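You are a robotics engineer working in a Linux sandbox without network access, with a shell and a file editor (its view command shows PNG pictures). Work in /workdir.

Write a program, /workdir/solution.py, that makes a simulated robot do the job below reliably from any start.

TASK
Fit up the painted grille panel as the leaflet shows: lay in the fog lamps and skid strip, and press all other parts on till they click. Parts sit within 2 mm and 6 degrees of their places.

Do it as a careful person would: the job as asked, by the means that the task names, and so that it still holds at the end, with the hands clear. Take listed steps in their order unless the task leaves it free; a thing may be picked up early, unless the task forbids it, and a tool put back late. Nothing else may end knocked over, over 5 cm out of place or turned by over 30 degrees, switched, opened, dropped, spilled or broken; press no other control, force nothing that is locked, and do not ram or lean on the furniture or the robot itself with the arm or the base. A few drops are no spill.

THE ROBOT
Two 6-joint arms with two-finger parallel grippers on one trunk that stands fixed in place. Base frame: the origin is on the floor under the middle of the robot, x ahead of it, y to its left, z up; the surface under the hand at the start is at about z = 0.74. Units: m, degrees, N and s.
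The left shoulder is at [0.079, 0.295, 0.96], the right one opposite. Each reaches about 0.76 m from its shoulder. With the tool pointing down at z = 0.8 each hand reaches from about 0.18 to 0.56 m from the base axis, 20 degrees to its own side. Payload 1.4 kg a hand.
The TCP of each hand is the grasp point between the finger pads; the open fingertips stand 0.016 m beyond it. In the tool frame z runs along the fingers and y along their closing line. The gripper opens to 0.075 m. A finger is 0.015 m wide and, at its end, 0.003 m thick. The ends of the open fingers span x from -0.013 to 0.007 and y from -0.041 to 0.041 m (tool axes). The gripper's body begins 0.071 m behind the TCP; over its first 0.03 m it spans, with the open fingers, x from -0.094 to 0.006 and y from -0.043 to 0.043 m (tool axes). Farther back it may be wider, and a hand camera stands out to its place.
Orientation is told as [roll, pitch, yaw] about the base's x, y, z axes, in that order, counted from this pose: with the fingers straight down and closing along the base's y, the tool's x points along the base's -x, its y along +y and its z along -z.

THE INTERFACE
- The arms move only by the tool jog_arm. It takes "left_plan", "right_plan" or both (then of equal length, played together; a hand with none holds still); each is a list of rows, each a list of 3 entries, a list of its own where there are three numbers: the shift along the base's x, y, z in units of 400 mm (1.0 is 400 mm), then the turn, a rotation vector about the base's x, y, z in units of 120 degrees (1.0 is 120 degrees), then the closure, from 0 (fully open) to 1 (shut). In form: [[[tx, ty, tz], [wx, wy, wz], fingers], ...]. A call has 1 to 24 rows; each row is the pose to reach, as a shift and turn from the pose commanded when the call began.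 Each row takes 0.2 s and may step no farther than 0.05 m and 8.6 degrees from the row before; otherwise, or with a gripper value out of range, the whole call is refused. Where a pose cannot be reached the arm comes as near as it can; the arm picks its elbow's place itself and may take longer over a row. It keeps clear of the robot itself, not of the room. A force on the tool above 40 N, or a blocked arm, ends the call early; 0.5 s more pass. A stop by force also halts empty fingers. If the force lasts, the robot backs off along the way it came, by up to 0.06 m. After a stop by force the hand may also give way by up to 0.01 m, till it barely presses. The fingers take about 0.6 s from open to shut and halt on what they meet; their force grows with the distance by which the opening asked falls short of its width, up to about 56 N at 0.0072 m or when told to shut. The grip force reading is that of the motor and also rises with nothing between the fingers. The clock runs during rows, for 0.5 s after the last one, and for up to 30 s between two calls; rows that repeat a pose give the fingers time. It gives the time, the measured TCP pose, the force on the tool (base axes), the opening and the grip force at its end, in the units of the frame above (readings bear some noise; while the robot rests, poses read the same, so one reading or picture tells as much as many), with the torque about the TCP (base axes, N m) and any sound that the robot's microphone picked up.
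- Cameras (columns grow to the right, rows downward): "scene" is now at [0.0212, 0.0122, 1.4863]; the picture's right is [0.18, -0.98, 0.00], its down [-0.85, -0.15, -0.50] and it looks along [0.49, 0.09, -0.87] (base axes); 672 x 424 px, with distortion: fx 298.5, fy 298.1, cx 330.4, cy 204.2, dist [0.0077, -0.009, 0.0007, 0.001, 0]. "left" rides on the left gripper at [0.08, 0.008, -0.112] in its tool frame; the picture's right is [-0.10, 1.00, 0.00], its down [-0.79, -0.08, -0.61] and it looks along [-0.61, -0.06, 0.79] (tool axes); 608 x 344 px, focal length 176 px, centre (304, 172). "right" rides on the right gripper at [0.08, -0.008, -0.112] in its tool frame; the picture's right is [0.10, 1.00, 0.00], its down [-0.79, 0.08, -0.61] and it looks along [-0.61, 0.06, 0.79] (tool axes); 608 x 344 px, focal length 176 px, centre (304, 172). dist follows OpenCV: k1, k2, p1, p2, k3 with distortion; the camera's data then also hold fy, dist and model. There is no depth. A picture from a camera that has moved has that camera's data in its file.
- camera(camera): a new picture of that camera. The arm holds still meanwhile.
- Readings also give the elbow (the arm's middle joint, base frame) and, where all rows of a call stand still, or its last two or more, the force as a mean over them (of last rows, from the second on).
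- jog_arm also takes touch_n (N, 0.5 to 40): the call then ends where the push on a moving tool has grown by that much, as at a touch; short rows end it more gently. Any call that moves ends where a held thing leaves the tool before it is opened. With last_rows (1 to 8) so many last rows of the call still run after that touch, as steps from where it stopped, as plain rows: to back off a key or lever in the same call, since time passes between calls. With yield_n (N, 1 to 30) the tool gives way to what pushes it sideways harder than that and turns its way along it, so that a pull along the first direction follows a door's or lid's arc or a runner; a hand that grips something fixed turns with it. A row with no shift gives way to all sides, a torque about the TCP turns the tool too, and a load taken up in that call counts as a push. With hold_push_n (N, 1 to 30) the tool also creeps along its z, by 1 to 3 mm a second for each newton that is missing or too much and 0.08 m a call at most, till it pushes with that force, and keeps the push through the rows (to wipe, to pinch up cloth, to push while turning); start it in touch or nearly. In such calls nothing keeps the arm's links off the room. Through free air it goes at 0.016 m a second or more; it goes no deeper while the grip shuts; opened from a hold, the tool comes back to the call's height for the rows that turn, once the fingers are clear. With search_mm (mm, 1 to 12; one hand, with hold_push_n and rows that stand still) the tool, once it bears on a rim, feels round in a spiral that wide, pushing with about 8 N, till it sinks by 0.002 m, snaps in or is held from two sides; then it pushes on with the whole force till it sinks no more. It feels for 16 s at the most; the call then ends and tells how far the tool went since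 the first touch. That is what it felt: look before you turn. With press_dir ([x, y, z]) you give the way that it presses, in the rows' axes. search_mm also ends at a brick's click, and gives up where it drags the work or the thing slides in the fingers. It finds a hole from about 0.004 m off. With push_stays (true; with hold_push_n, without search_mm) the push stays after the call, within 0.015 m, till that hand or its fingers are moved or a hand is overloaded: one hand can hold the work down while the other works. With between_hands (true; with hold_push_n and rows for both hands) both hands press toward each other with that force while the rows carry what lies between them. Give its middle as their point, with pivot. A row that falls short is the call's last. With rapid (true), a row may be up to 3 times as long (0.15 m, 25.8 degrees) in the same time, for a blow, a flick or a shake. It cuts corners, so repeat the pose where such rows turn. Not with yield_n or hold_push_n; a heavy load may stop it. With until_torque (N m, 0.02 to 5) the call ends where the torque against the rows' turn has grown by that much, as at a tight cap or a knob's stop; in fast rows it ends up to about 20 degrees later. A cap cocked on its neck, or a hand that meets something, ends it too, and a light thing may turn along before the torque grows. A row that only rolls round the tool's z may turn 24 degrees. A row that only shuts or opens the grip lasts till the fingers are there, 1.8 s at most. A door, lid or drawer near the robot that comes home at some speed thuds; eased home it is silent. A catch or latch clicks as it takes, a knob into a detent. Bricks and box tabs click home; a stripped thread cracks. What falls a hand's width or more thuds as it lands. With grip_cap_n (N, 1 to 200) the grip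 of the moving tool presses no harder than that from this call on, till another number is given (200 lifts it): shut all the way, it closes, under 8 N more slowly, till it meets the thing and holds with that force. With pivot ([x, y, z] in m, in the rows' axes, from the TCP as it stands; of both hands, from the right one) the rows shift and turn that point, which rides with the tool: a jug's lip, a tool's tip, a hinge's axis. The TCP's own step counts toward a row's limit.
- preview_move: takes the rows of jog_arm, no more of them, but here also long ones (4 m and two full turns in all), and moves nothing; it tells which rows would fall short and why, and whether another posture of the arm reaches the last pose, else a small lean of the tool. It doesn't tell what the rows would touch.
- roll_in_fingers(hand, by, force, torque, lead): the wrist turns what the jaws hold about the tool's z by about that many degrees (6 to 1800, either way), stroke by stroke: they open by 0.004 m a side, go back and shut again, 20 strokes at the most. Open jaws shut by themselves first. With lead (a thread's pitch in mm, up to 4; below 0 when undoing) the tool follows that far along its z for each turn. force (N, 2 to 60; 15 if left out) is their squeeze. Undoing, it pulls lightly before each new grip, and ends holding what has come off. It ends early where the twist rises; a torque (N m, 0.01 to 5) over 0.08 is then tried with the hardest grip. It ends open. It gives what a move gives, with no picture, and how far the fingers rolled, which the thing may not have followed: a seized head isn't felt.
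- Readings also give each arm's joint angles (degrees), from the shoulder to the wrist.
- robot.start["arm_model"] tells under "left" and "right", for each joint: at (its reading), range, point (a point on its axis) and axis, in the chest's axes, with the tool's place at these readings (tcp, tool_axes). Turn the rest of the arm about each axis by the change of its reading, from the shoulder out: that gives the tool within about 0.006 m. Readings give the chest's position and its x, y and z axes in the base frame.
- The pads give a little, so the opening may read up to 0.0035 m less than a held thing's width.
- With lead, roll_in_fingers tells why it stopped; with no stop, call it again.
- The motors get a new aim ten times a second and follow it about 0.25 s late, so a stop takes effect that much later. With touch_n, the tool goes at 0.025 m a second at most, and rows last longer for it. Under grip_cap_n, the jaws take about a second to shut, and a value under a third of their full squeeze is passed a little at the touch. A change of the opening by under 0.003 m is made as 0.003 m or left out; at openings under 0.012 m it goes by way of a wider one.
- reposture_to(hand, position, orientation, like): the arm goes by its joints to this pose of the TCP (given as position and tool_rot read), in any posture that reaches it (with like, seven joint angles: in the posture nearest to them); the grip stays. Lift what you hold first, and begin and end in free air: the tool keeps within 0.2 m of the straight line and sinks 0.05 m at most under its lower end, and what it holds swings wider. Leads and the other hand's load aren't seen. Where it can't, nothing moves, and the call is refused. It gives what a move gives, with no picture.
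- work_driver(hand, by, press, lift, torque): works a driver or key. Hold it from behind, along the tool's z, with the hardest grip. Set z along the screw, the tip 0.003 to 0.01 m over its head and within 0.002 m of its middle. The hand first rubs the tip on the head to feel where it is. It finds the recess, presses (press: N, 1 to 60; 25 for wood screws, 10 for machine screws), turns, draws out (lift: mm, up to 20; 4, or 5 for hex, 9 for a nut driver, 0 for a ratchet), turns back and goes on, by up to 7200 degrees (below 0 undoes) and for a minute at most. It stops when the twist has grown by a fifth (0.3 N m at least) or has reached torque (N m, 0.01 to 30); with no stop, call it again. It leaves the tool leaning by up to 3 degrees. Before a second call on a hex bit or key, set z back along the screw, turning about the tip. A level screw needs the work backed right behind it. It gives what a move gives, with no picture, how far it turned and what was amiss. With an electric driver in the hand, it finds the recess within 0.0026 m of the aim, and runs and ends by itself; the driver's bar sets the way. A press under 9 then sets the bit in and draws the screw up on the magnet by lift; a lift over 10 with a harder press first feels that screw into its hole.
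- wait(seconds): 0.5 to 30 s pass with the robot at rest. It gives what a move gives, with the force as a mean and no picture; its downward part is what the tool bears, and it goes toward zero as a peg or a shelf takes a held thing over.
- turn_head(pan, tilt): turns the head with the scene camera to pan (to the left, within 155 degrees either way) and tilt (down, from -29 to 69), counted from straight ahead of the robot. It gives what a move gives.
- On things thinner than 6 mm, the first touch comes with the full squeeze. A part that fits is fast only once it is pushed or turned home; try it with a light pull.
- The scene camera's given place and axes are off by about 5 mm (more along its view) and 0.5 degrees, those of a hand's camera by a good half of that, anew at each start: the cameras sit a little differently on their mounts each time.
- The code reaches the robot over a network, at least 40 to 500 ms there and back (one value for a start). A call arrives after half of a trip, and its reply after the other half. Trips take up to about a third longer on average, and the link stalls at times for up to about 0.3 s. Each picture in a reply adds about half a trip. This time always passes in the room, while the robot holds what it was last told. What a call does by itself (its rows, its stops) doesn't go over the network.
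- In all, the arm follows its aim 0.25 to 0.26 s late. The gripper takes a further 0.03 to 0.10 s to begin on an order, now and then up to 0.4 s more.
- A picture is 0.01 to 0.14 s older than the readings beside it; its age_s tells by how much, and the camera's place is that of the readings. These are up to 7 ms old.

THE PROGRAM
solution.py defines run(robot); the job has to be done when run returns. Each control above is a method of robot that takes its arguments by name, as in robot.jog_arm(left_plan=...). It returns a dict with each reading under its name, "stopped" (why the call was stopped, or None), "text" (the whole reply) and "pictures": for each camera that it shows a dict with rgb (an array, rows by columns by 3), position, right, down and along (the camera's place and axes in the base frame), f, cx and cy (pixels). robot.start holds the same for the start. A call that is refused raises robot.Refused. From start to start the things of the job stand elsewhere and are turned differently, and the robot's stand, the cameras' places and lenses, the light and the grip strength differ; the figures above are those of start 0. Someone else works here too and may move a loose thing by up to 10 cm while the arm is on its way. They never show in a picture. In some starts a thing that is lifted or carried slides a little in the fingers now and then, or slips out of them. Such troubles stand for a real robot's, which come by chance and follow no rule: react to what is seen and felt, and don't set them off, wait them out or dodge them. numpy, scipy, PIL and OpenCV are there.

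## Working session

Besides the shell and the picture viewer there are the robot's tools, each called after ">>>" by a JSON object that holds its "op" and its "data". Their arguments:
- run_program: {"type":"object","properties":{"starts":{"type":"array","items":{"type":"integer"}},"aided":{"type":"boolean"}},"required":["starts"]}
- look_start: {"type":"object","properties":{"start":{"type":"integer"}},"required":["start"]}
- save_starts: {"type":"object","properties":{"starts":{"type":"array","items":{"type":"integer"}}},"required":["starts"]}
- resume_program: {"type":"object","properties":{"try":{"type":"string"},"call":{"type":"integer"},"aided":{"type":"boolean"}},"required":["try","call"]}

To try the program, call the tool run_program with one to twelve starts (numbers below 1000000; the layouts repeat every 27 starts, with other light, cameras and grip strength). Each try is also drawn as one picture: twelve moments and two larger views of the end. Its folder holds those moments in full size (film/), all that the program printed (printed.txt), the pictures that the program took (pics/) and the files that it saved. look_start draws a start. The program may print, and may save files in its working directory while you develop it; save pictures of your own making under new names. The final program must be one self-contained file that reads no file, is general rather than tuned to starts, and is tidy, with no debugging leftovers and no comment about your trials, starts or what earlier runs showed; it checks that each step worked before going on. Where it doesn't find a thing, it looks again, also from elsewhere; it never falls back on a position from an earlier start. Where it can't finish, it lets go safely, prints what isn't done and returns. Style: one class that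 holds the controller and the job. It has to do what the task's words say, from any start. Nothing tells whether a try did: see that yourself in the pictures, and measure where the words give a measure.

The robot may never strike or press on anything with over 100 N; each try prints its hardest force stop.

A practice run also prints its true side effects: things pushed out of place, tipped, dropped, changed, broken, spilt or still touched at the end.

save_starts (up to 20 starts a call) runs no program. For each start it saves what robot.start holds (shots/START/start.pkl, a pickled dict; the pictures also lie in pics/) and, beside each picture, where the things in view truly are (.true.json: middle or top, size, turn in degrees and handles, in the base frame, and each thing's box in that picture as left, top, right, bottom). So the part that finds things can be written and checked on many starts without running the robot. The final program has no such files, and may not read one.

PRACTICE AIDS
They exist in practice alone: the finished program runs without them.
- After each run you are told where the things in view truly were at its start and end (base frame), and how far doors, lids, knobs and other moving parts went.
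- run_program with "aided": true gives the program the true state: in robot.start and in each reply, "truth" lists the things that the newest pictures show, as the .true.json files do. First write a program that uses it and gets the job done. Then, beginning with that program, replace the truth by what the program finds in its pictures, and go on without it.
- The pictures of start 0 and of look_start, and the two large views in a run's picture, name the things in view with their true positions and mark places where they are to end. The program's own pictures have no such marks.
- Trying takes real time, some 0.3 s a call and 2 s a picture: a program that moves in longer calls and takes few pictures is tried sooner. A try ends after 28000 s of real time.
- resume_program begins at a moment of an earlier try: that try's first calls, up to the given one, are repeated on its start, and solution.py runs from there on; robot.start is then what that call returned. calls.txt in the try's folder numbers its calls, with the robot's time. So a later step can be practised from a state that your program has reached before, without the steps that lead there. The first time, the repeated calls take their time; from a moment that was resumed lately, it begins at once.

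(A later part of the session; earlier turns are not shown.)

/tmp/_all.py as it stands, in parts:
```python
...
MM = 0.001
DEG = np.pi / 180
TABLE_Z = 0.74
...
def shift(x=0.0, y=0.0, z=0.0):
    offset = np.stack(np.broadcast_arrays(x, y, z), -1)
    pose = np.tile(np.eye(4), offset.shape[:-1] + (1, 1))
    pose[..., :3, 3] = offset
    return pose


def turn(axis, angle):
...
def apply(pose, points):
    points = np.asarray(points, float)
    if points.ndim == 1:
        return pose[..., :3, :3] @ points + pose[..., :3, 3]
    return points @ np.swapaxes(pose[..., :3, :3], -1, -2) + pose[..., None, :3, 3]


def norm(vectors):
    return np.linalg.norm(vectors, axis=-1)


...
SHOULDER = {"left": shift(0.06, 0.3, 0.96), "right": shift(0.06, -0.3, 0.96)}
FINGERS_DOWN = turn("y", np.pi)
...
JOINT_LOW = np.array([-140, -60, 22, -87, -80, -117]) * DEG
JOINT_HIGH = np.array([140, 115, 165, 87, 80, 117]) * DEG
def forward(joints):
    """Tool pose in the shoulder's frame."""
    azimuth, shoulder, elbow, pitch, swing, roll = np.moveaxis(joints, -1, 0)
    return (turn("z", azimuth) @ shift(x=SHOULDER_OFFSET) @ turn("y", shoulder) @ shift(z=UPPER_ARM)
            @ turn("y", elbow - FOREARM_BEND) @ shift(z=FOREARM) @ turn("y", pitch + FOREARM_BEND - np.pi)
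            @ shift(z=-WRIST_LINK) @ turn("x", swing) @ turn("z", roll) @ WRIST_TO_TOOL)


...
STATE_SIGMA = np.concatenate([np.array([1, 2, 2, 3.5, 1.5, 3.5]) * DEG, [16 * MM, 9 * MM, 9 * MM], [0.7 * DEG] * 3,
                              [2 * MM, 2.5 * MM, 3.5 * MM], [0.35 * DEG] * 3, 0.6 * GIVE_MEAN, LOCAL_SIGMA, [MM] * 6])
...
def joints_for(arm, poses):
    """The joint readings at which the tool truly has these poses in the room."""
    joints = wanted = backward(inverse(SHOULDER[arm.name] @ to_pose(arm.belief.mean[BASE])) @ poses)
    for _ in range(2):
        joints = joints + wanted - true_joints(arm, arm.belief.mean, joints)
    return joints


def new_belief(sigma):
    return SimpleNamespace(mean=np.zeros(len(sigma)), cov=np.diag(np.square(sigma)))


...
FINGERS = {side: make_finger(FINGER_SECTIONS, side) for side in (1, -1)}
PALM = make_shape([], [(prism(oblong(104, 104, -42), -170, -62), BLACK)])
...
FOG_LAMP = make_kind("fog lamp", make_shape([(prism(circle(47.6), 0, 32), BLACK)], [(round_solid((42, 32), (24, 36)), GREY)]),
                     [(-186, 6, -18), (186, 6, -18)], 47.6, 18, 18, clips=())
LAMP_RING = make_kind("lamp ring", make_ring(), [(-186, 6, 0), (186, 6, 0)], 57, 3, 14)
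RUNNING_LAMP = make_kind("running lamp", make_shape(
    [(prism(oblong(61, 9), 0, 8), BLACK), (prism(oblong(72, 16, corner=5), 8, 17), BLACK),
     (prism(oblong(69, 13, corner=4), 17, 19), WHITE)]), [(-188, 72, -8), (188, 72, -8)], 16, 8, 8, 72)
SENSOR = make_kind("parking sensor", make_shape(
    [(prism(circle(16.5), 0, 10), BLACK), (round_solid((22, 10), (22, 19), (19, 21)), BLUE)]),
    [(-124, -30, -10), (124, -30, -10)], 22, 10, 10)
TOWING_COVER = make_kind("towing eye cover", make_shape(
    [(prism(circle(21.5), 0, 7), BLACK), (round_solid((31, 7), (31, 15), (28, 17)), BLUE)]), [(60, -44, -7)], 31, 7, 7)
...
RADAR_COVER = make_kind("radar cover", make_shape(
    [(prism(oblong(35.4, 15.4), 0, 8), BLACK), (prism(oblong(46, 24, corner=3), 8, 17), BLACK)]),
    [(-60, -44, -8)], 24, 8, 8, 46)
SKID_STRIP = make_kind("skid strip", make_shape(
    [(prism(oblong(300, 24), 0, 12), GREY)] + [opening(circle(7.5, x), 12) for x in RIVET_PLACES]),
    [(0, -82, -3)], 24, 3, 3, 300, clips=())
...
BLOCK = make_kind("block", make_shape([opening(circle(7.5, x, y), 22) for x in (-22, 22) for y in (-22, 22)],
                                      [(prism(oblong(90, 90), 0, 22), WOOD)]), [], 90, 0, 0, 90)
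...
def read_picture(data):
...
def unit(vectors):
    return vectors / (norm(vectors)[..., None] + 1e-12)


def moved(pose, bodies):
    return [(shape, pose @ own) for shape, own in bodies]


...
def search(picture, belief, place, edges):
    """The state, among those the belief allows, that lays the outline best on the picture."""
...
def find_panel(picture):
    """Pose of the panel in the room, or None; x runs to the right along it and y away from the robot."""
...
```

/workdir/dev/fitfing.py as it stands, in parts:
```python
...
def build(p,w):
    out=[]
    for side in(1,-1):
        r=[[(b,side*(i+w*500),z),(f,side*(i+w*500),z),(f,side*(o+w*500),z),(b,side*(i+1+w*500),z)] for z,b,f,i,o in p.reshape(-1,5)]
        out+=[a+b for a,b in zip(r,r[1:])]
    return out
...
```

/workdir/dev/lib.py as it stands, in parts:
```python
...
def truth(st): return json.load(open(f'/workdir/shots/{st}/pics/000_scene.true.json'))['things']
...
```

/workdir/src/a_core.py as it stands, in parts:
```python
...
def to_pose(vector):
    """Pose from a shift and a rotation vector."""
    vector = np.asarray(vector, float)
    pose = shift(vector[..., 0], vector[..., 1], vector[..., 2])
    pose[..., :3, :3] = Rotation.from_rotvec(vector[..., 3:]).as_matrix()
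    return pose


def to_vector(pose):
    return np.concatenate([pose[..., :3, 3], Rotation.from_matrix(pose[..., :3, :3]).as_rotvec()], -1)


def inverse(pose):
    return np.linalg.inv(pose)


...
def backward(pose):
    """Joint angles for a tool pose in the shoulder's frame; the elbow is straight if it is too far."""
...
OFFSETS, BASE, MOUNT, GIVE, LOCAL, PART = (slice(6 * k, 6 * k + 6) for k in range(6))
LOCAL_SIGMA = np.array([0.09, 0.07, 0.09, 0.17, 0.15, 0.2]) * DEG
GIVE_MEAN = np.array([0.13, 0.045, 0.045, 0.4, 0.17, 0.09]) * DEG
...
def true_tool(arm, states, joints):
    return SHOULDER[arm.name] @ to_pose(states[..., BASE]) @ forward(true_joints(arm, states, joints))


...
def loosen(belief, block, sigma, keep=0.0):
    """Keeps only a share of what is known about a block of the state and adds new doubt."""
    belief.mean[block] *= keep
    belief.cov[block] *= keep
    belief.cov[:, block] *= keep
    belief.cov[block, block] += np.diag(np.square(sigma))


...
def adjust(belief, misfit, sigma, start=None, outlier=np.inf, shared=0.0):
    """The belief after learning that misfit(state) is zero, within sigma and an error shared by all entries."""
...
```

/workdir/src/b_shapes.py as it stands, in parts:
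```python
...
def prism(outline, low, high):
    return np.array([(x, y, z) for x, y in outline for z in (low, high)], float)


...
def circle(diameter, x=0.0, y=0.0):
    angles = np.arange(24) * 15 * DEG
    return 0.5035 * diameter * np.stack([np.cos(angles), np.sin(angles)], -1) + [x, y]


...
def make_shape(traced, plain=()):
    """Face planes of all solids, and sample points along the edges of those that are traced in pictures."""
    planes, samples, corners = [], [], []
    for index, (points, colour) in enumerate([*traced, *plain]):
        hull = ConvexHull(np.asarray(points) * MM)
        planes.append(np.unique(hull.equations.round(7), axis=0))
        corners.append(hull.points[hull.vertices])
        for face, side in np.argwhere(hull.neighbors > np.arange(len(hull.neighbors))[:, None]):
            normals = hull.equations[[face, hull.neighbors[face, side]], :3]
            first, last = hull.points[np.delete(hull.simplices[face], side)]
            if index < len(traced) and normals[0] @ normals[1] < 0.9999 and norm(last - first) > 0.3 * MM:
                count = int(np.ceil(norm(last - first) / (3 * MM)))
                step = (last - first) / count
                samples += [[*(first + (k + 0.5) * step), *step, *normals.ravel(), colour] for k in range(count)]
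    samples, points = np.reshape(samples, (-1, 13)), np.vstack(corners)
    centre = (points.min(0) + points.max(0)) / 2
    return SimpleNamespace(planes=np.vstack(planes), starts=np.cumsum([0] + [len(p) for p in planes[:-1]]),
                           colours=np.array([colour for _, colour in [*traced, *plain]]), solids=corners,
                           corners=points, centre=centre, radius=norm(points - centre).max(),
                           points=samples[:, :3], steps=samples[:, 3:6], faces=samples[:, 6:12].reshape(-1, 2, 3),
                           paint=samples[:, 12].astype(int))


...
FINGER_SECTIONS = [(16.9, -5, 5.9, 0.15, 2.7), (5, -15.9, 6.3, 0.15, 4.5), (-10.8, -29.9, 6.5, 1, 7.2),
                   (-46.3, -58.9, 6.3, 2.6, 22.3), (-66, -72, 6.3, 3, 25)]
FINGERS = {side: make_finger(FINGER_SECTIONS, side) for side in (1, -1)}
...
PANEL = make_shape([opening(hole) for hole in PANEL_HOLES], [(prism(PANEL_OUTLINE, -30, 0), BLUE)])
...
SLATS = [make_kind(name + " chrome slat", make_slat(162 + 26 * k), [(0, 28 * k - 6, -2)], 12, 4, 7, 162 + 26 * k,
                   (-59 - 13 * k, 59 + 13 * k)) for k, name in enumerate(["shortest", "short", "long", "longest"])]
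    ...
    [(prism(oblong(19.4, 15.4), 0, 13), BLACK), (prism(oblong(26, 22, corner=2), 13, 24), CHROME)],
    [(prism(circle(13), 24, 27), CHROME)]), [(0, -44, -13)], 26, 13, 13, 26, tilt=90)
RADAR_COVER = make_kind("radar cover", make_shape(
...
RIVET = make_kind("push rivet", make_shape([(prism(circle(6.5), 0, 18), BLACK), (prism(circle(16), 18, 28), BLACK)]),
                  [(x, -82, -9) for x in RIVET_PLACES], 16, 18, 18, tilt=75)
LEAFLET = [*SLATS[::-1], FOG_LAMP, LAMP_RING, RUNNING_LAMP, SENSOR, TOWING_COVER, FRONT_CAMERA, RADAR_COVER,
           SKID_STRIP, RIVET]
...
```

```bash
cd /workdir/src; sed -i 's/(-66, -72, 6.3, 3, 25)/(-66, -72, 6.3, 3, 30)/' b_shapes.py; cat > d_plan.py <<'E'


# Planning. The room is a map of heights; a plan is a list of carries, each with one hand and one grip.

MAP_CELL, MAP_CORNER, MAP_SIZE = MM, np.array([0.0, -0.9]), (1100, 1800)
PLATFORM_LOW, PLATFORM_HIGH = np.array([-1, -0.44, 0.8]), np.array([0.166, 0.44, 0.875])
FINGER_LENGTH = FINGER_SECTIONS[0][0] * MM
WIDEST = 0.075


def finger_points(gap):
    """Points on the outside of both fingers, in the tool's frame."""
    sections = np.array(FINGER_SECTIONS)[::-1]
    levels = [16.9, 12, 5, -3, -11, -20, -32, -46, -66]
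    back, front, inner, outer = (np.interp(levels, sections[:, 0], column) for column in sections.T[1:])
    around = [(front, inner), (front, outer), ((front + back) / 2, 0.8 * outer), (back, inner + 2.5)]
    return np.vstack([np.column_stack([x, side * (y + gap / 2 / MM), levels]) for side in (1, -1) for x, y in around]) * MM


def hand_points():
    """Points on the gripper's body, the wrist and the hand camera, in the tool's frame."""
    body = prism([(x, y) for x in np.linspace(-94, 6, 5) for y in np.linspace(-43, 43, 5)], -101, -71)
    wrist = prism(circle(70, -44)[::3], -135, -175)
    camera = prism([(x, y) for x in (-21, 0, 21) for y in (-29, 0, 29)], -24, 1)
    return np.vstack([body, wrist, apply(shift(80, 0, -112) @ turn("y", -38 * DEG), camera)]) * MM


HAND_POINTS = hand_points()


def platform_gap(points):
    return np.maximum(points - PLATFORM_HIGH, PLATFORM_LOW - points).max(-1).min(-1)
E
cat > /tmp/b.py <<'E'
import sys,re; sys.path.insert(0,'/workdir/dev')
from lib import *
for f,g in(('007',.075),('008',.0255)):
    B=[]
    for h,T,t in pickle.load(open(f'/workdir/runs/{f}_start12/prev.pkl','rb')):
        m=re.search(r'\(row (\d+).*?body; short by ([\d.]+) m and ([\d.]+)',t)
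        if m and int(m.group(1))>1 and float(m.group(2))<.0105: B.append(shift(float(m.group(2)))@T[int(m.group(1))-1])
    B=np.array(B); G=np.array([platform_gap(apply(B,p)) for p in(finger_points(g),HAND_POINTS[:50],HAND_POINTS[50:66],HAND_POINTS[66:])])*1e3
    for k in range(4):
        s=G.argmin(0)==k
        if s.any(): print(f,k,s.sum(),np.percentile(G[k,s],[0,10,25,50,75,90,100]))
E
python3 /tmp/b.py
```

```text
007 0 113 [-8.76 -6.31 -4.33 -1.63  0.2   1.64 57.22]
007 1 29 [-11.16  -5.03  -0.66  10.22  15.67  17.8   18.85]
007 2 4 [-12.06 -11.55 -10.8   -6.29  -1.83  -1.13  -0.66]
007 3 54 [-26.21 -22.46 -18.05 -13.07  -9.03  -5.12  29.77]
008 0 46 [-3.62 -3.02 -2.88 -1.46  0.35  0.54  2.19]
008 1 48 [-13.86  -3.77  -2.09  -0.74  -0.74   1.82   4.74]
008 3 18 [-31.73 -29.06 -24.81 -20.56 -14.81 -12.98  -3.1 ]
```

```bash
cd /workdir/src; sed -i 's/for x in (-21, 0, 21) for y in (-29, 0, 29)\], -24, 1)/for x in (-15, 0, 15) for y in (-24, 0, 24)], -22, 0)/' d_plan.py; python3 - <<'E'
s=open('b_shapes.py').read()
s=s.replace("[(0, -44, -13)], 26, 13, 13, 26, tilt=90)","[(0, -44, -13)], 22, 13, 13, 26, tilt=90)")
open('b_shapes.py','w').write(s)
E
cat >> d_plan.py <<'E'


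def map_cells(points):
    cells = np.clip((points[..., :2] - MAP_CORNER) / MAP_CELL, 0, np.subtract(MAP_SIZE, 1)).astype(np.int32)
    return cells[..., 0], cells[..., 1]


def make_room(bodies, ground):
    """Heights with these bodies on the ground: as they are, and with a margin round everything."""
    heights = ground.copy()
    solids = [apply(pose, solid) for shape, pose in bodies for solid in shape.solids]
    for solid in sorted(solids, key=lambda corners: corners[:, 2].max()):
        cv2.fillConvexPoly(heights, cv2.convexHull(np.column_stack(map_cells(solid)[::-1])), solid[:, 2].max())
    return SimpleNamespace(fine=heights, coarse=cv2.dilate(heights, np.ones((25, 25), np.uint8)))


def clearance(heights, points):
    return (points[..., 2] - heights[map_cells(points)]).min(-1)


def lying(kind, x, y, yaw, tilt):
    """Pose of a part on the table, with its middle over x and y."""
    rest = turn("x", tilt) @ shift(z=-kind.height / 2)
    return shift(x, y, TABLE_Z - apply(rest, kind.shape.corners)[:, 2].min()) @ turn("z", yaw) @ rest


def list_grips(kind):
    """Tool poses in the part's frame, with the width between the jaws and a cost for each."""
    grips = []
    for spin, width in ((0, kind.width), (90 * DEG, kind.length)):
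        for from_end in (0.025, 0.055, 0.085) if kind in SLATS else (kind.length / 2,):
            along = min(from_end - kind.length / 2, 0)
            for pitch in np.arange(-120, 121, 4) * DEG if 0 < width < WIDEST else ():
                hand = turn("z", spin) @ turn("y", pitch) @ FINGERS_DOWN @ shift(*-PAD)
                level = kind.sunk + 2.5 * MM - apply(hand, finger_points(0)[::9])[:, 2].min()
                if kind.tilt:
                    level = kind.sunk + 5.5 * MM
                grips.append((shift(along, 0, level) @ hand, width, (along / 0.03) ** 2 + 30 * (width > 0.07)))
    return [np.array(column) for column in zip(*grips)]


def list_variants(kind):
    """Ways to hold a part at one place: turned so that it looks the same and, if it is long, leaning a little."""
    leans = turn("x", np.arange(-28, 29, 4) * DEG if kind.length > 0.07 else np.zeros(1))
    leans = shift(z=-apply(leans, kind.shape.corners)[..., 2].min(-1)) @ leans
    return (kind.turns[:, None] @ leans).reshape(-1, 4, 4)


def pose_costs(arm, room, tools, widths):
    """How awkward it is to bring the tool down into each of these poses; infinite where it cannot be done."""
    costs = np.full(len(tools), np.inf)
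    chosen = np.flatnonzero(tools[:, 2, 2] < -0.45)
    for rise in (0.04, 0):
        joints = joints_for(arm, shift(z=rise) @ tools[chosen])
        slack = np.minimum(joints - JOINT_LOW, JOINT_HIGH - joints) / DEG
        chosen, joints, slack = (values[slack.min(1) > 3] for values in (chosen, joints, slack))
    tools, read = tools[chosen], SHOULDER[arm.name] @ forward(joints)
    cost = (np.arccos(np.minimum(-tools[:, 2, 2], 1)) / (15 * DEG)) ** 2 + 120 * np.abs(tools[:, 2, 1])
    cost += (np.maximum(60 - joints[:, 2] / DEG, 0) / 7) ** 2 + 0.5 * np.maximum(10 - slack.min(1), 0)
    headroom = clearance(room.coarse, apply(tools, HAND_POINTS)) / MM
    cost += np.where(headroom < 4, np.inf, 0.5 * np.maximum(15 - headroom, 0))
    for width in np.unique(widths[chosen]):
        same = widths[chosen] == width
        points = np.vstack([finger_points(width + 12 * MM), HAND_POINTS])
        gap = np.minimum(platform_gap(apply(tools[same], points)) + 3 * MM, platform_gap(apply(read[same], points))) / MM
        cost[same] += np.where(gap < 2, np.inf, np.maximum(10 - gap, 0))
        for spare, penalty in ((2, 60), (7, 30), (13, 10), (22, 3)):
            points = apply(tools[same], finger_points(width + spare * MM))
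            cost[same] += penalty * (clearance(room.fine, points) < 0.5 * MM)
    for name, failed in room.failures:
        cost += 25 * (name == arm.name) * (norm((tools - failed)[:, :3, 3]) < 0.02) * (norm((tools - failed)[:, :3, 0]) < 0.2)
    costs[chosen] = cost
    return costs


def grip_costs(arms, room, kind, poses):
    """For each pose of a part, each arm and each grip: the least cost, and the variant that has it."""
    grips, widths, _ = list_grips(kind)
    tools = poses[:, None, None] @ (list_variants(kind)[:, None] @ grips)
    widths = np.broadcast_to(widths, tools.shape[:3]).ravel()
    costs = np.stack([pose_costs(arm, room, tools.reshape(-1, 4, 4), widths).reshape(tools.shape[:3]) for arm in arms], 1)
    return costs.min(2), costs.argmin(2)


def free_places(room, table, kind, tilt):
    """Some poses in which a part can be put down in between."""
    random = np.random.default_rng(len(room.failures))
    poses = lying(kind, random.uniform(0.23, 0.55, 3000), random.normal(0, 0.25, 3000), random.uniform(0, 7, 3000), tilt)
    cells = map_cells(apply(poses, 1.3 * kind.shape.points[::7]))
    return poses[((room.coarse[cells] < TABLE_Z + MM) & table[cells]).all(1)][:70]


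def plan_carry(arms, room, table, part, seat):
    """The first carry of the easiest way to bring a part to a seat, by way of the table if that helps."""
    kind = part.kind
    grips, widths, extra = list_grips(kind)
    poses = np.array([part.pose, seat])
    costs, variants = grip_costs(arms, room, kind, shift(z=[0, 3 * MM]) @ poses)
    onward = np.array([np.inf, 0])
    if (costs.sum(0) + extra).min() > STOPOVER_COST + (costs[1] + extra).min() + costs[0].min() - 1e-6 or np.isinf(costs.sum(0)).all():
        stops = free_places(room, table, kind, part.tilt)
        stop_costs, stop_variants = grip_costs(arms, room, kind, stops)
        poses, costs, variants = np.vstack([poses, stops]), np.vstack([costs, stop_costs]), np.vstack([variants, stop_variants])
        onward = np.append(onward, np.full(len(stops), np.inf))
        for _ in range(2):
            onward[2:] = STOPOVER_COST + (costs[2:] + extra + (costs + onward[:, None, None]).min(0)).min((1, 2))
    totals = costs[0] + extra + costs + onward[:, None, None]
    goal, hand, grip = np.unravel_index(totals.argmin(), totals.shape)
    start, end = (poses[k] @ list_variants(kind)[variants[k, hand, grip]] for k in (0, goal))
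    return SimpleNamespace(cost=totals.min(), arm=arms[hand], part=part, grip=grips[grip], width=widths[grip],
                           start=start, end=end, seat=seat if goal == 1 else None)
E
sed -i 's/^WIDEST = 0.075/PAD = np.array([0.5, 0, 13]) * MM\nWIDEST = 0.075\nSTOPOVER_COST = 25/' d_plan.py
cat >> ../dev/lib.py <<'E'
KINDS={k.name:k for k in LEAFLET}
def truth_parts(T):
    out=[]
    for t in T:
        k=KINDS.get(t['name'])
        if k: out.append(SimpleNamespace(kind=k,tilt=k.tilt,pose=lying(k,*t['centre'][:2],t['yaw']*DEG,k.tilt),seat=None))
    return out
def rpy(T): return Rotation.from_matrix((T@FINGERS_DOWN)[:3,:3]).as_euler('xyz',degrees=True).round().astype(int)
E
cat > /tmp/a.py <<'E'
import sys; sys.path.insert(0,'/workdir/dev')
from lib import *
arms=[SimpleNamespace(name=h,play=0.,belief=new_belief(STATE_SIGMA)) for h in('left','right')]
rng=np.random.default_rng(0)
for st in range(27):
    s=start(st); P=find_panel(read_picture(s['pictures']['scene'])); parts=truth_parts(truth(st)); out=[];t0=time.time()
    ground=np.full(MAP_SIZE,TABLE_Z,np.float32); table=np.ones(MAP_SIZE,bool)
    room=make_room([(PANEL,P)]+[(q.kind.shape,q.pose) for q in parts],ground); room.failures=[]
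    for T in free_places(room,table,RIVET,RIVET.tilt)[:4]: parts.append(SimpleNamespace(kind=RIVET,tilt=RIVET.tilt,pose=T,seat=None))
    for k in LEAFLET:
        for seat,p in zip(k.seats,sorted([p for p in parts if p.kind is k],key=lambda p:-p.pose[1,3])):
            room=make_room([(PANEL,P)]+[(q.kind.shape,q.pose) for q in parts if q is not p],ground); room.failures=[]
            s=''
            for n in range(3):
                c=plan_carry(arms,room,table,p,P@seat); l=[round(np.degrees(np.arcsin(abs((T@c.grip)[2,1])))) for T in(c.start,c.end)]
                if n==0: c0=c.cost
                s+=c.arm.name[0].upper()+(str(l).replace(' ','') if max(l) else '')+('W' if c.width>.07 else '')
                p.pose=c.end
                if c.seat is not None or np.isinf(c.cost): break
            p.pose=P@seat
            if len(s)>1 or c0>45: out.append(f'{k.name[:8].strip()}:{c0:.0f}{s}')
    print(st,round(time.time()-t0),*out)
E
python3 /tmp/a.py
```

```text
0 2 shortest:11L[4,0] running:24R[0,8]
1 4 running:13L[0,4] running:24R[8,0] push riv:41LR push riv:38LL
2 7 running:28L[12,0] running:30LR push riv:39RR
3 13 longest:36L[0,8] fog lamp:infL lamp rin:26LR running:11L[0,4] running:93LWRW parking:infL push riv:39RR
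4 8 running:12L[0,4] running:53LR front ca:infL[90,90] push riv:39RR
5 13 longest:45R[0,12] long chr:31R[0,8] fog lamp:25LR lamp rin:36LR running:22L[0,8] running:50LR[0,8] front ca:99RL push riv:38LL push riv:39RL
6 10 lamp rin:25LR running:13L[0,4] running:26LR push riv:38LL
7 6 running:25LR front ca:infL[90,90] push riv:39LL
8 2 push riv:39RR
9 12 longest:66L[0,24] long chr:52L[0,16] short ch:39L[0,8] shortest:20L[0,4] fog lamp:29LR lamp rin:infL lamp rin:29LR running:35LW running:65LRW front ca:44RR radar co:infL push riv:39RR
10 8 long chr:17R[4,0] running:37LR front ca:43RR push riv:39LL push riv:38LR
11 3 longest:22L[0,8] running:19L[0,4] running:38LW front ca:infL[90,90] push riv:39RR
12 4 longest:34R[8,0] long chr:49L[20,0] front ca:43RR push riv:38LL push riv:39RR
13 8 running:25LR push riv:42LL push riv:39RR
14 8 running:43LR[0,4] front ca:62RR push riv:42LL push riv:39RR
15 8 running:25LR front ca:51RR push riv:38LL push riv:39RR
16 11 short ch:13R[4,0] running:36LW running:25LR front ca:43RR
17 7 running:29LR front ca:infL[90,90]
18 4 longest:22L[8,0] short ch:42R[12,0] push riv:142LR push riv:39RR
19 10 lamp rin:25LR running:25LR front ca:44RL push riv:142LL
20 3 running:23L[0,8] skid str:24R[4,0] push riv:39RR
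21 7 long chr:14L[4,0] running:32LR front ca:infL[90,90] push riv:39RR
22 11 longest:58R[0,20] long chr:66R[4,16] short ch:27R[0,8] fog lamp:53LR lamp rin:infL running:37LW running:60LRW front ca:43RR push riv:39RR
23 7 running:31L[12,0] running:25LR front ca:infL[90,90] push riv:38LL push riv:39RR
24 3 running:41L[0,8] front ca:44RR push riv:39RL
25 10 fog lamp:40LR running:25LR front ca:infL[90,90] push riv:39LR push riv:38LR
26 9 longest:23R[0,4] fog lamp:35LR lamp rin:25LR running:20L[0,8] running:29LR skid str:20R[8,0]
```

```bash
cd /workdir/src; sed -i 's/np.arange(-120, 121, 4)/np.arange(-152, 153, 4)/' d_plan.py; sed -i 's/for st in range(27)/for st in (3,4,7,9,11,17,18,19,21,22,23,25)/; s/{c0:.0f}{s}.)/{c0:.0f}{s}{p0 if c0>80 else ""}'"'"')/; s/^            s=..$/            s=""; p0=p.pose[:2,3].round(3).tolist()/; s/if len(s)>1 or c0>45/if c0>45/' /tmp/a.py; python3 /tmp/a.py; cd ..; python3 - <<'E'
import cv2,numpy as np
cv2.imwrite('v/a.png',np.hstack([cv2.resize(cv2.imread(f'shots/{s}/pics/000_scene.png')[20:300,60:640],None,fx=1.2,fy=1.2) for s in(9,22)]))
E
```

```text
3 12 fog lamp:infL[0.713, 0.08] running:93LWRW[0.654, 0.291] parking:infL[0.697, 0.001]
4 8 running:53LR front ca:infL[90,90][0.596, -0.159]
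7 7 front ca:infL[90,90][0.622, -0.064]
9 14 longest:66L[0,24] long chr:52L[0,16] lamp rin:infL[0.766, 0.366] running:65LRW radar co:infL[0.76, -0.224]
11 3 front ca:infL[90,90][0.685, -0.008]
17 6 front ca:infL[90,90][0.655, -0.146]
18 3 push riv:142LR[0.539, 0.339]
19 9 push riv:142LL[0.539, 0.339]
21 6 front ca:infL[90,90][0.638, -0.021]
22 10 longest:58R[0,20] long chr:66R[4,16] fog lamp:53LR lamp rin:infL[0.759, 0.115] running:60LRW
23 8 front ca:infL[90,90][0.7, -0.164]
25 10 front ca:infL[90,90][0.598, -0.446]
```

View /workdir/v/a.png

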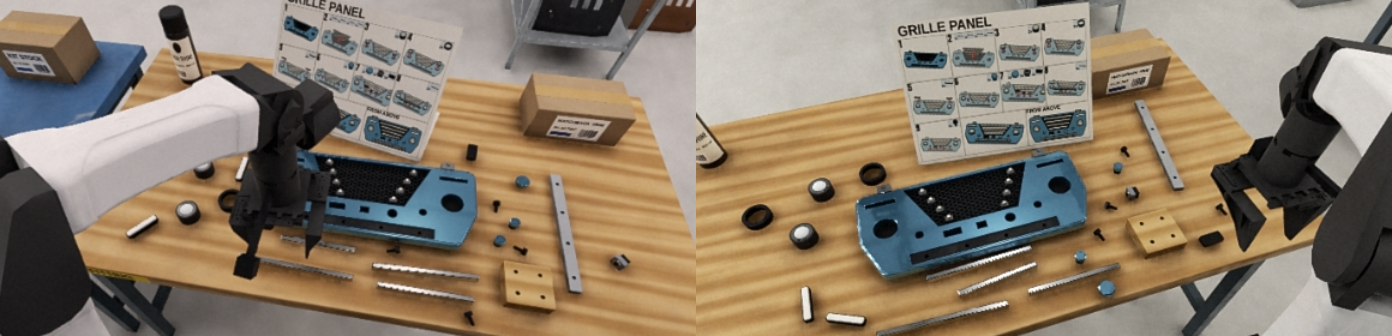

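```bash
cd /workdir/src
cat >> a_core.py <<'E'


def nudged(pose, about, vector):
    """A pose after a small shift and a turn about a point."""
    return shift(*about) @ to_pose(vector) @ shift(*-about) @ pose
E
cat > f_job.py <<'E'


FRICTION = np.array([0.15, 0.4, -0.3, -0.23, 0.25, 0.23]) * DEG
PARKED = {"left": shift(0.12, 0.56, 1.0) @ turn("z", 70 * DEG) @ FINGERS_DOWN,
          "right": shift(0.12, -0.56, 1.0) @ turn("z", -70 * DEG) @ FINGERS_DOWN}


class GrilleFitter:
    """The controller and the job. A step that fails raises RuntimeError and is tried again from a fresh look."""

    def __init__(self, robot):
        self.robot = robot
        self.arms = [SimpleNamespace(name=name, belief=new_belief(STATE_SIGMA), joints=np.zeros(6), play=0.0,
                                     opening=WIDEST, held=None, parked=False) for name in SHOULDER]
        self.panel, self.room, self.ground, self.table = None, None, None, None
        self.parts, self.failures, self.clicks = [], [], 0
        self.note(robot.start)
        for arm in self.arms:
            arm.belief.mean[GIVE] = GIVE_MEAN
            arm.mount = inverse(arm.reading) @ read_picture(robot.start["pictures"][arm.name]).pose

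    # Moving

    def note(self, reply):
        for arm in self.arms:
            reading = shift(*reply[arm.name + "_position"])
            reading[:3, :3] = Rotation.from_euler("xyz", reply[arm.name + "_tool_rot"], degrees=True).as_matrix()
            self.follow(arm, reading @ FINGERS_DOWN)
            arm.gap = reply[arm.name + "_gripper_width"]
        self.clicks += reply["text"].count("click")

    def follow(self, arm, reading):
        joints = backward(inverse(SHOULDER[arm.name]) @ reading)
        step = joints - arm.joints
        arm.reading, arm.joints, arm.play = reading, joints, np.clip(arm.play - step[0] / GIVE_MEAN[0], -1, 1)
        keep = np.exp(-norm(step) / 0.6 - min(10 * norm(step), 0.03))
        stretched = 1 + max(50 - joints[2] / DEG, 0) / 8
        loosen(arm.belief, LOCAL, LOCAL_SIGMA * stretched * np.sqrt(1 - keep**2), keep)

    def tool(self, arm, states=None):
        return true_tool(arm, arm.belief.mean if states is None else states, arm.joints)

    def jog(self, arm, readings, **options):
        """Shifts and turns the commanded pose as the present reading would have to, to become each of these."""
        origin = arm.reading
        for first in range(0, len(readings), 22):
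            batch = np.array(readings[first:first + 22])
            rows = [[((pose - origin)[:3, 3] / 0.4).tolist(), (to_vector(pose @ inverse(origin))[3:] / DEG / 120).tolist(),
                     float(np.clip(1 - arm.opening / WIDEST, 0, 1))] for pose in batch]
            reply = self.robot.jog_arm(**{arm.name + "_plan": rows}, **options)
            arm.parked, origin = False, batch[-1]
            self.note(reply)
            if reply["stopped"] and not options or "out of reach" in reply["text"]:
                raise RuntimeError(f"the {arm.name} arm was held up: {reply['stopped'] or 'out of reach'}")
        return reply

    def steer(self, arm, waypoints, settle=False):
        """Goes through joint readings; a dying shake at the end takes the friction out of where it comes to rest."""
        readings = [arm.reading]
        for goal in SHOULDER[arm.name] @ forward(np.clip(waypoints, JOINT_LOW, JOINT_HIGH)):
            last = readings[-1]
            step = to_vector(inverse(last) @ goal)
            count = int(max(norm(step[:3]) / 0.045, norm(step[3:]) / (8 * DEG))) + 1
            readings += list(last @ to_pose(np.outer(np.arange(1, count + 1) / count, step)))
        if settle:
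            shake = np.outer(SHAKE, FRICTION)
            readings += list(readings[-1] @ inverse(forward(waypoints[-1])) @ forward(waypoints[-1] + shake))
        self.jog(arm, readings[1:])

    def go(self, arm, tool, settle=False):
        self.steer(arm, joints_for(arm, tool[None]), settle)

    def set_jaws(self, arm, opening):
        arm.opening = opening
        self.jog(arm, [arm.reading] * 2)

    def push(self, arm, force, seconds, **options):
        """Bears straight down with a force."""
        self.jog(arm, [arm.reading] * round(5 * seconds), hold_push_n=force, press_dir=[0, 0, -1], **options)

    def rise(self, arm, height):
        self.go(arm, shift(z=height) @ self.tool(arm))

    def travel(self, arm, tool):
        """Up, across and down to a pose, drawing the arm in on the way if something tall stands there."""
        for other in self.arms:
            if other is not arm and not other.parked:
                self.park(other)
        self.cross(arm, joints_for(arm, tool))

    def park(self, arm):
        self.cross(arm, backward(inverse(SHOULDER[arm.name]) @ PARKED[arm.name]))
        arm.parked = True

    def cross(self, arm, goal):
        count = int(np.abs((goal - arm.joints) * [1.5, 1, 1, 1, 1, 1]).max() / (6 * DEG)) + 2
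        direct = true_tool(arm, arm.belief.mean, np.linspace(arm.joints, goal, count))
        points = np.vstack([finger_points(arm.gap), HAND_POINTS])
        if arm.held:
            points = np.vstack([points, apply(self.in_hand(arm), arm.held.kind.shape.points[::5])])
        inward = unit((SHOULDER[arm.name] - direct)[:, :2, 3]) * np.minimum(3 * np.sin(np.linspace(0, np.pi, count)), 1)[:, None]
        routes = []
        for pull in (0, -0.04, 0.04, -0.08, 0.08, -0.14, 0.14, 0.2):
            route = shift(*(pull * inward).T) @ direct
            level = (route[:, 2, 3] - clearance(self.room.coarse, apply(route, points))).max() + 0.022
            route[:, 2, 3] = np.maximum(route[:, 2, 3], min(level, 0.87))
            cramped = np.maximum(0.01 - platform_gap(apply(route, points)), 0).sum()
            blocked = (clearance(self.room.coarse, apply(route, points)) < 0).sum()
            routes.append((abs(pull) + 20 * cramped + blocked, route))
        joints = joints_for(arm, min(routes, key=lambda entry: entry[0])[1])
        self.steer(arm, np.vstack([joints[:1], joints, joints[-1:], goal]))

    # Seeing

    def take_picture(self, camera):
        return read_picture(self.robot.camera(camera=camera)["pictures"][camera])

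    def hand_bodies(self, arm):
        return [(FINGERS[side], shift(y=side * arm.gap / 2)) for side in FINGERS] + [(PALM, shift())]

    def camera(self, arm, states):
        return self.tool(arm, states) @ arm.mount @ to_pose(states[..., MOUNT])

    def in_view(self, arm, leaving_out):
        """The bodies that may hide something from a hand's camera, in its frame."""
        bodies = moved(self.tool(arm), self.hand_bodies(arm))
        bodies += [(part.kind.shape, self.part_pose(arm) if part is arm.held else part.pose) for part in self.parts
                   if not any(part is other for other in leaving_out)]
        return moved(inverse(self.camera(arm, arm.belief.mean)), bodies)

    def look(self, arm):
        """Takes a picture with a hand's camera and learns from the panel in it where the hand truly is."""
        picture = self.take_picture(arm.name)
        self.follow(arm, picture.pose @ inverse(arm.mount))
        fitted = [part for part in self.parts if part.fitted and part.kind not in SLATS]
        fit = trace(picture, arm.belief, lambda states: inverse(self.camera(arm, states)),
                    [(PANEL, self.panel)] + [(part.kind.shape, part.pose) for part in fitted], self.in_view(arm, fitted))
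        picture.placed = fit.share > 0.6 and fit.length > 30
        if picture.placed:
            arm.belief = fit
        return picture

    def attend(self, arm, pose, about, sigma):
        """Starts a new estimate of the pose of a part: in the room or, if it is held, in the tool's frame."""
        arm.focus = pose, about
        loosen(arm.belief, PART, np.multiply(sigma, [MM, MM, MM, DEG, DEG, DEG]))

    def in_hand(self, arm, states=None):
        return nudged(*arm.focus, (arm.belief.mean if states is None else states)[..., PART])

    def part_pose(self, arm, states=None):
        return self.tool(arm, states) @ self.in_hand(arm, states) if arm.held else self.in_hand(arm, states)

    def sight(self, arm, picture, part):
        """Fits a part to a picture; tells whether it is there."""
        others = self.in_view(arm, [part]) + [(PANEL, inverse(self.camera(arm, arm.belief.mean)) @ self.panel)]
        fit = trace(picture, arm.belief, lambda states: inverse(self.camera(arm, states)) @ self.part_pose(arm, states),
                    [(part.kind.shape, shift())], others)
        if fit.share > 0.5:
            arm.belief = fit
            part.pose = self.part_pose(arm)
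        return fit.share > 0.5

    def assume_level(self, arm, pose, points, level, sigma):
        """Takes in that the lowest of some points, which ride on pose(arm, states), lies at a height."""
        lowest = points[apply(pose(arm), points)[:, 2].argmin()]
        arm.belief = adjust(arm.belief, lambda states: apply(pose(arm, states), lowest)[:, 2:] - level, sigma)

    def calibrate(self, arm):
        """Finds the hand's camera against its fingers, then the arm's errors from views of the panel."""
        side = np.sign(SHOULDER[arm.name][1, 3])
        centre = apply(self.panel, [-0.1 * side, -0.03, 0])
        centre[0] = min(centre[0], 0.45)
        bearing = np.arctan2(*(centre - SHOULDER[arm.name][:3, 3])[1::-1])
        self.travel(arm, shift(0.4, 0.42 * side, 0.86) @ turn("y", 10 * DEG) @ FINGERS_DOWN)
        for opening in (WIDEST, 0.025):
            self.set_jaws(arm, opening)
            fit = trace(self.take_picture(arm.name), arm.belief,
                        lambda states: inverse(arm.mount @ to_pose(states[..., MOUNT])), self.hand_bodies(arm), [])
            if fit.share > 0.5:
                arm.belief = fit
        arm.opening = WIDEST
        placed = 0
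        for yaw, pitch, height in ((0, -10, 0.11), (70, -10, 0.08), (30, -32, 0.08), (-40, -5, 0.08), (0, 0, 0.13)):
            self.travel(arm, shift(*centre) @ shift(z=height) @ turn("z", bearing + side * yaw * DEG)
                        @ turn("y", pitch * DEG) @ FINGERS_DOWN)
            placed += self.look(arm).placed
            if placed == 4:
                break
        if placed < 2:
            raise RuntimeError(f"the {arm.name} hand's camera doesn't find the panel")

    # Handling

    def map_room(self, leaving_out=None):
        self.room = make_room([(PANEL, self.panel)] + [(part.kind.shape, part.pose) for part in self.parts
                                                       if part is not leaving_out], self.ground)
        self.room.failures = self.failures

    def pick(self, plan):
        arm, part, shape = plan.arm, plan.part, plan.part.kind.shape
        grip = inverse(part.pose) @ plan.start @ plan.grip
        tips = finger_points(plan.width + 12 * MM)
        depth = apply(part.pose, shape.corners)[:, 2].max() - apply(part.pose @ grip, tips)[:, 2].min()
        self.map_room()
        arm.opening = plan.width + 0.03
        self.travel(arm, shift(z=depth + 0.035) @ part.pose @ grip)
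        self.map_room(part)
        self.attend(arm, part.pose, apply(part.pose, shape.centre), [6, 6, 0, 0, 0, self.yaw_doubt(part)])
        if not self.sight(arm, self.look(arm), part):
            raise RuntimeError(f"the {part.kind.name} isn't where it was")
        arm.opening = plan.width + next((spare for spare in (16 * MM, 12 * MM, 9 * MM) if clearance(
            self.room.fine, apply(part.pose @ grip, finger_points(plan.width + spare + 4 * MM))) > 0), 6 * MM)
        self.go(arm, shift(z=depth + 0.008) @ part.pose @ grip, settle=True)
        self.sight(arm, self.look(arm), part)
        self.go(arm, shift(z=depth + 0.003) @ part.pose @ grip, settle=True)
        self.push(arm, 2, (self.tool(arm)[2, 3] - FINGER_LENGTH - TABLE_Z) / 0.016 + 0.8)
        self.assume_level(arm, self.tool, finger_points(arm.gap), TABLE_Z - 0.4 * MM, 0.4 * MM)
        self.sight(arm, self.look(arm), part)
        for _ in range(3):
            self.go(arm, part.pose @ grip, settle=True)
            if norm((self.tool(arm) - part.pose @ grip)[:3, 3]) < MM:
                break
        self.set_jaws(arm, 0)
        if abs(arm.gap + 1.5 * MM - plan.width) > 4 * MM:
            raise RuntimeError(f"the fingers missed the {part.kind.name}")
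        held = inverse(self.tool(arm)) @ part.pose
        slip = to_vector(shift(*-PAD) @ held @ plan.grip @ shift(*PAD)) * [1, 0, 1, 0, 1, 0]
        arm.held = part
        self.attend(arm, nudged(inverse(plan.grip), PAD, slip), PAD, [0.7, 0.4, 0.5, 1, 1, 1])
        self.sight(arm, self.look(arm), part)

    def yaw_doubt(self, part):
        return 15 if part.tilt else 0.5 / part.kind.length if part.kind.length else 0
E
sed -i 's/^PARKED = {/SHAKE = [3.2, -2.8, 2.4, -2, 1.6, -1.2, 0.7, 0]\nPARKED = {/' f_job.py
cat > ../dev/hooks.py <<'E'


# ---- dev hooks ----
import pickle as _pk, time as _time, re as _re, traceback as _tb
np.set_printoptions(precision=1,suppress=True,linewidth=220)
_LOG=open('log.txt','w'); _REC=[]; _S=SimpleNamespace(n=0,clock=0,pic=None,fits=[],truth={},calls=0,t0=_time.time())
U=np.array([MM,MM,MM,DEG,DEG,DEG]); KINDS={k.name:k for k in LEAFLET}
def log(*a): print('%4d %6.1f'%(_S.calls,_S.clock),*a,file=_LOG,flush=True)
def rpy(T): return Rotation.from_matrix((T@FINGERS_DOWN)[:3,:3]).as_euler('xyz',degrees=True).round().astype(int)
def _things(r):
    t=r.get('truth') or []
    return t['things'] if isinstance(t,dict) else t
class Tap:
    def __init__(s,r): s.r=r; s.start=r.start; _S.truth=_things(r.start)
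    def __getattr__(s,name):
        f=getattr(s.r,name)
        if name=='Refused': return f
        def g(**kw):
            r=f(**kw); _S.calls+=1; _S.clock=r.get('clock',_S.clock); _S.last=r
            if name=='camera':
                _S.n+=1; _S.truth=_things(r); d=r['pictures'][kw['camera']]
                cv2.imwrite('i%03d.jpg'%_S.n,np.asarray(d['rgb'])[...,::-1],[cv2.IMWRITE_JPEG_QUALITY,97,cv2.IMWRITE_JPEG_SAMPLING_FACTOR,cv2.IMWRITE_JPEG_SAMPLING_FACTOR_444])
                _REC.append(dict(what='pic',n=_S.n,cam=kw['camera'],data={k:v for k,v in d.items() if k!='rgb'},truth=_S.truth,call=_S.calls))
            else:
                extra=[l for l in r['text'].split('\n') if l.strip() and not _re.match(r'(left_|right_|chest|head|clock|truth)',l)]
                opts={k:v for k,v in kw.items() if 'plan' not in k and k!='press_dir'}; h='left' if 'left_plan' in kw else 'right'
                if extra or opts or r.get('stopped'): log('   ',name,opts,'F',r.get(h+'_wrist_force'),'w',r.get(h+'_gripper_width'),r.get('stopped') or '',' | '.join(extra)[:400])
            return r
        return g
_trace=trace
def _name(shape):
    return next((k.name for k in LEAFLET+[BLOCK] if k.shape is shape),'panel' if shape is PANEL else 'palm' if shape is PALM else 'f1' if shape is FINGERS[1] else 'f-1' if shape is FINGERS[-1] else '?')
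def trace(picture,belief,place,bodies,others):
    f=_trace(picture,belief,place,bodies,others)
    _REC.append(dict(what='fit',n=_S.n,name=_name(bodies[0][0]),T0=place(belief.mean),T=place(f.mean),bodies=[(_name(s),p) for s,p in bodies],others=[(_name(s),p) for s,p in others],share=f.share,length=f.length,surprise=f.surprise))
    log('      #%d fit %s share %.2f len %d surprise %.1f'%(_S.n,_REC[-1]['name'],f.share,f.length,f.surprise))
    return f
def dump(): _pk.dump(_REC,open('rec.pkl','wb'))
def truth_parts(T):
    return [SimpleNamespace(kind=KINDS[t['name']],tilt=KINDS[t['name']].tilt,fitted=False,pose=lying(KINDS[t['name']],*t['centre'][:2],t['yaw']*DEG,KINDS[t['name']].tilt)) for t in T if t['name'] in KINDS]
def true_of(part):
    c=apply(part.pose,part.kind.shape.centre); L=[t for t in _S.truth if t['name']==part.kind.name]
    if not L: return None
    t=min(L,key=lambda t:norm(t['centre']-c)); return 'est-true %s yaw %s tilt %s z %s'%((c-t['centre'])*1e3,t['yaw'],t['tilt'],t['foot_top_z'])
E
cat > ../dev/e4.py <<'E'
def run(robot):
    j=GrilleFitter(Tap(robot))
    try: body(j)
    except Exception: log(_tb.format_exc()); print(_tb.format_exc()[-600:])
    dump()
def setup(j):
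    j.parts=truth_parts(_S.truth); j.ground=np.full(MAP_SIZE,TABLE_Z,np.float32); j.table=np.ones(MAP_SIZE,bool)
    j.panel=find_panel(read_picture(j.robot.start['pictures']['scene'])); j.map_room()
    for a in j.arms: j.park(a)
    j.robot.turn_head(pan=0,tilt=60); j.take_picture('scene'); j.parts=truth_parts(_S.truth); j.map_room()
    for a in j.arms: j.calibrate(a)
def err(j,arm,seat): return to_vector(inverse(seat)@j.part_pose(arm))/U
def body(j):
    global SHAKE
    setup(j); arm=j.arms[1]; rng=np.random.default_rng(0); keep=SHAKE
    home=arm.reading; q=arm.joints.copy()
    for name,sh in dict(none=[0],a=keep,b=[5,-4.4,3.8,-3.2,2.6,-2,1.4,-.8,0],c=[2,2,-1.7,-1.7,1.4,1.4,-1.1,-1.1,.8,.8,-.5,-.5,0],d=[2,-1.7,1.4,-1.1,.7,0]).items():
        R=[]
        for k in range(6):
            d=rng.choice([-1,1],6)*1.2*DEG; base=arm.reading@inverse(forward(q))
            j.jog(arm,list(base@forward(q+np.vstack([d,d,d,0*d,np.outer(sh,FRICTION)])))); j.look(arm)
            R.append(np.r_[to_vector(inverse(home)@arm.reading)/U,to_vector(inverse(home)@j.tool(arm))/U])
        log('DITHER',name,np.std(R,0,ddof=1).round(2).tolist())
    for kind in [SLATS[3],SLATS[2],FOG_LAMP,LAMP_RING,RUNNING_LAMP,SENSOR,TOWING_COVER,RADAR_COVER,SKID_STRIP]:
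      try:
        plans=[]
        for p in j.parts:
            if p.kind is kind: j.map_room(p); plans.append(plan_carry(j.arms,j.room,j.table,p,j.panel@kind.seats[-1 if kind is SENSOR else 0]))
        plan=min(plans,key=lambda p:p.cost); arm,part=plan.arm,plan.part
        log('PART',kind.name,arm.name,round(plan.cost),rpy(plan.start@plan.grip),rpy(plan.end@plan.grip))
        if plan.seat is None: continue
        j.pick(plan); log('picked gap',arm.gap,'slip',to_vector(j.in_hand(arm)@plan.grip)/U,true_of(part))
        j.rise(arm,.03); loosen(arm.belief,PART,[.3*MM,.1*MM,.3*MM,.3*DEG,DEG,.3*DEG],1); j.sight(arm,j.look(arm),part); log('lifted',to_vector(j.in_hand(arm)@plan.grip)/U,true_of(part))
        seat=plan.end; j.travel(arm,shift(z=kind.stub+.015)@seat@inverse(j.in_hand(arm)))
        for k in range(4):
            pic=j.look(arm); loosen(arm.belief,PART,[.2*MM,.1*MM,.2*MM,.2*DEG,.5*DEG,.2*DEG],1); j.sight(arm,pic,part); e=err(j,arm,seat); log('hover',e,true_of(part))
            if k==3 or k and norm(e[:2])<.4: break
            j.go(arm,shift(z=kind.stub+.004)@seat@inverse(j.in_hand(arm)),settle=True)
        def check(tag):
            loosen(arm.belief,LOCAL,LOCAL_SIGMA*2,1); pic=j.look(arm); loosen(arm.belief,PART,[.3*MM,.1*MM,.3*MM,.3*DEG,1*DEG,.3*DEG],1); j.sight(arm,pic,part); e=err(j,arm,seat); log(tag,e,true_of(part)); return e
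        j.push(arm,3,1+kind.stub/.016); e=check('push3')
        if e[2]>kind.stub/MM-1.5: j.push(arm,10,1,search_mm=3); e=check('search')
        for f in (10,18,28)[:3 if len(kind.clips) else 1]: j.push(arm,f,1.6); e=check('push%d'%f)
        j.push(arm,2,1.6); j.set_jaws(arm,plan.width+.008); arm.held=None; j.attend(arm,part.pose,apply(part.pose,kind.shape.centre),[1,1,2,2,2,1 if kind.length else 0])
        j.rise(arm,.04); check('released'); part.fitted=True
      except RuntimeError as e:
        log('FAIL',e); j.set_jaws(arm,.07); arm.held=None; j.rise(arm,.05)
    for a in j.arms: j.park(a)
    j.take_picture('scene')
E
cat > ../dev/build.sh <<'E'
#!/bin/sh
# usage: build.sh [experiment.py]  (no argument: the final program)
cd /workdir; if [ -n "$1" ]; then cat src/[a-y]_*.py dev/hooks.py "$@" > solution.py; else cat src/[a-z]_*.py > solution.py; fi; python3 -m py_compile solution.py && wc -l solution.py
E
chmod +x ../dev/build.sh; ../dev/build.sh dev/e4.py; cd /tmp && python3 -c "import pyflakes" 
```

```text
945 solution.pyTraceback (most recent call last):
  File "<string>", line 1, in <module>
    import pyflakes
ModuleNotFoundError: No module named 'pyflakes'
```

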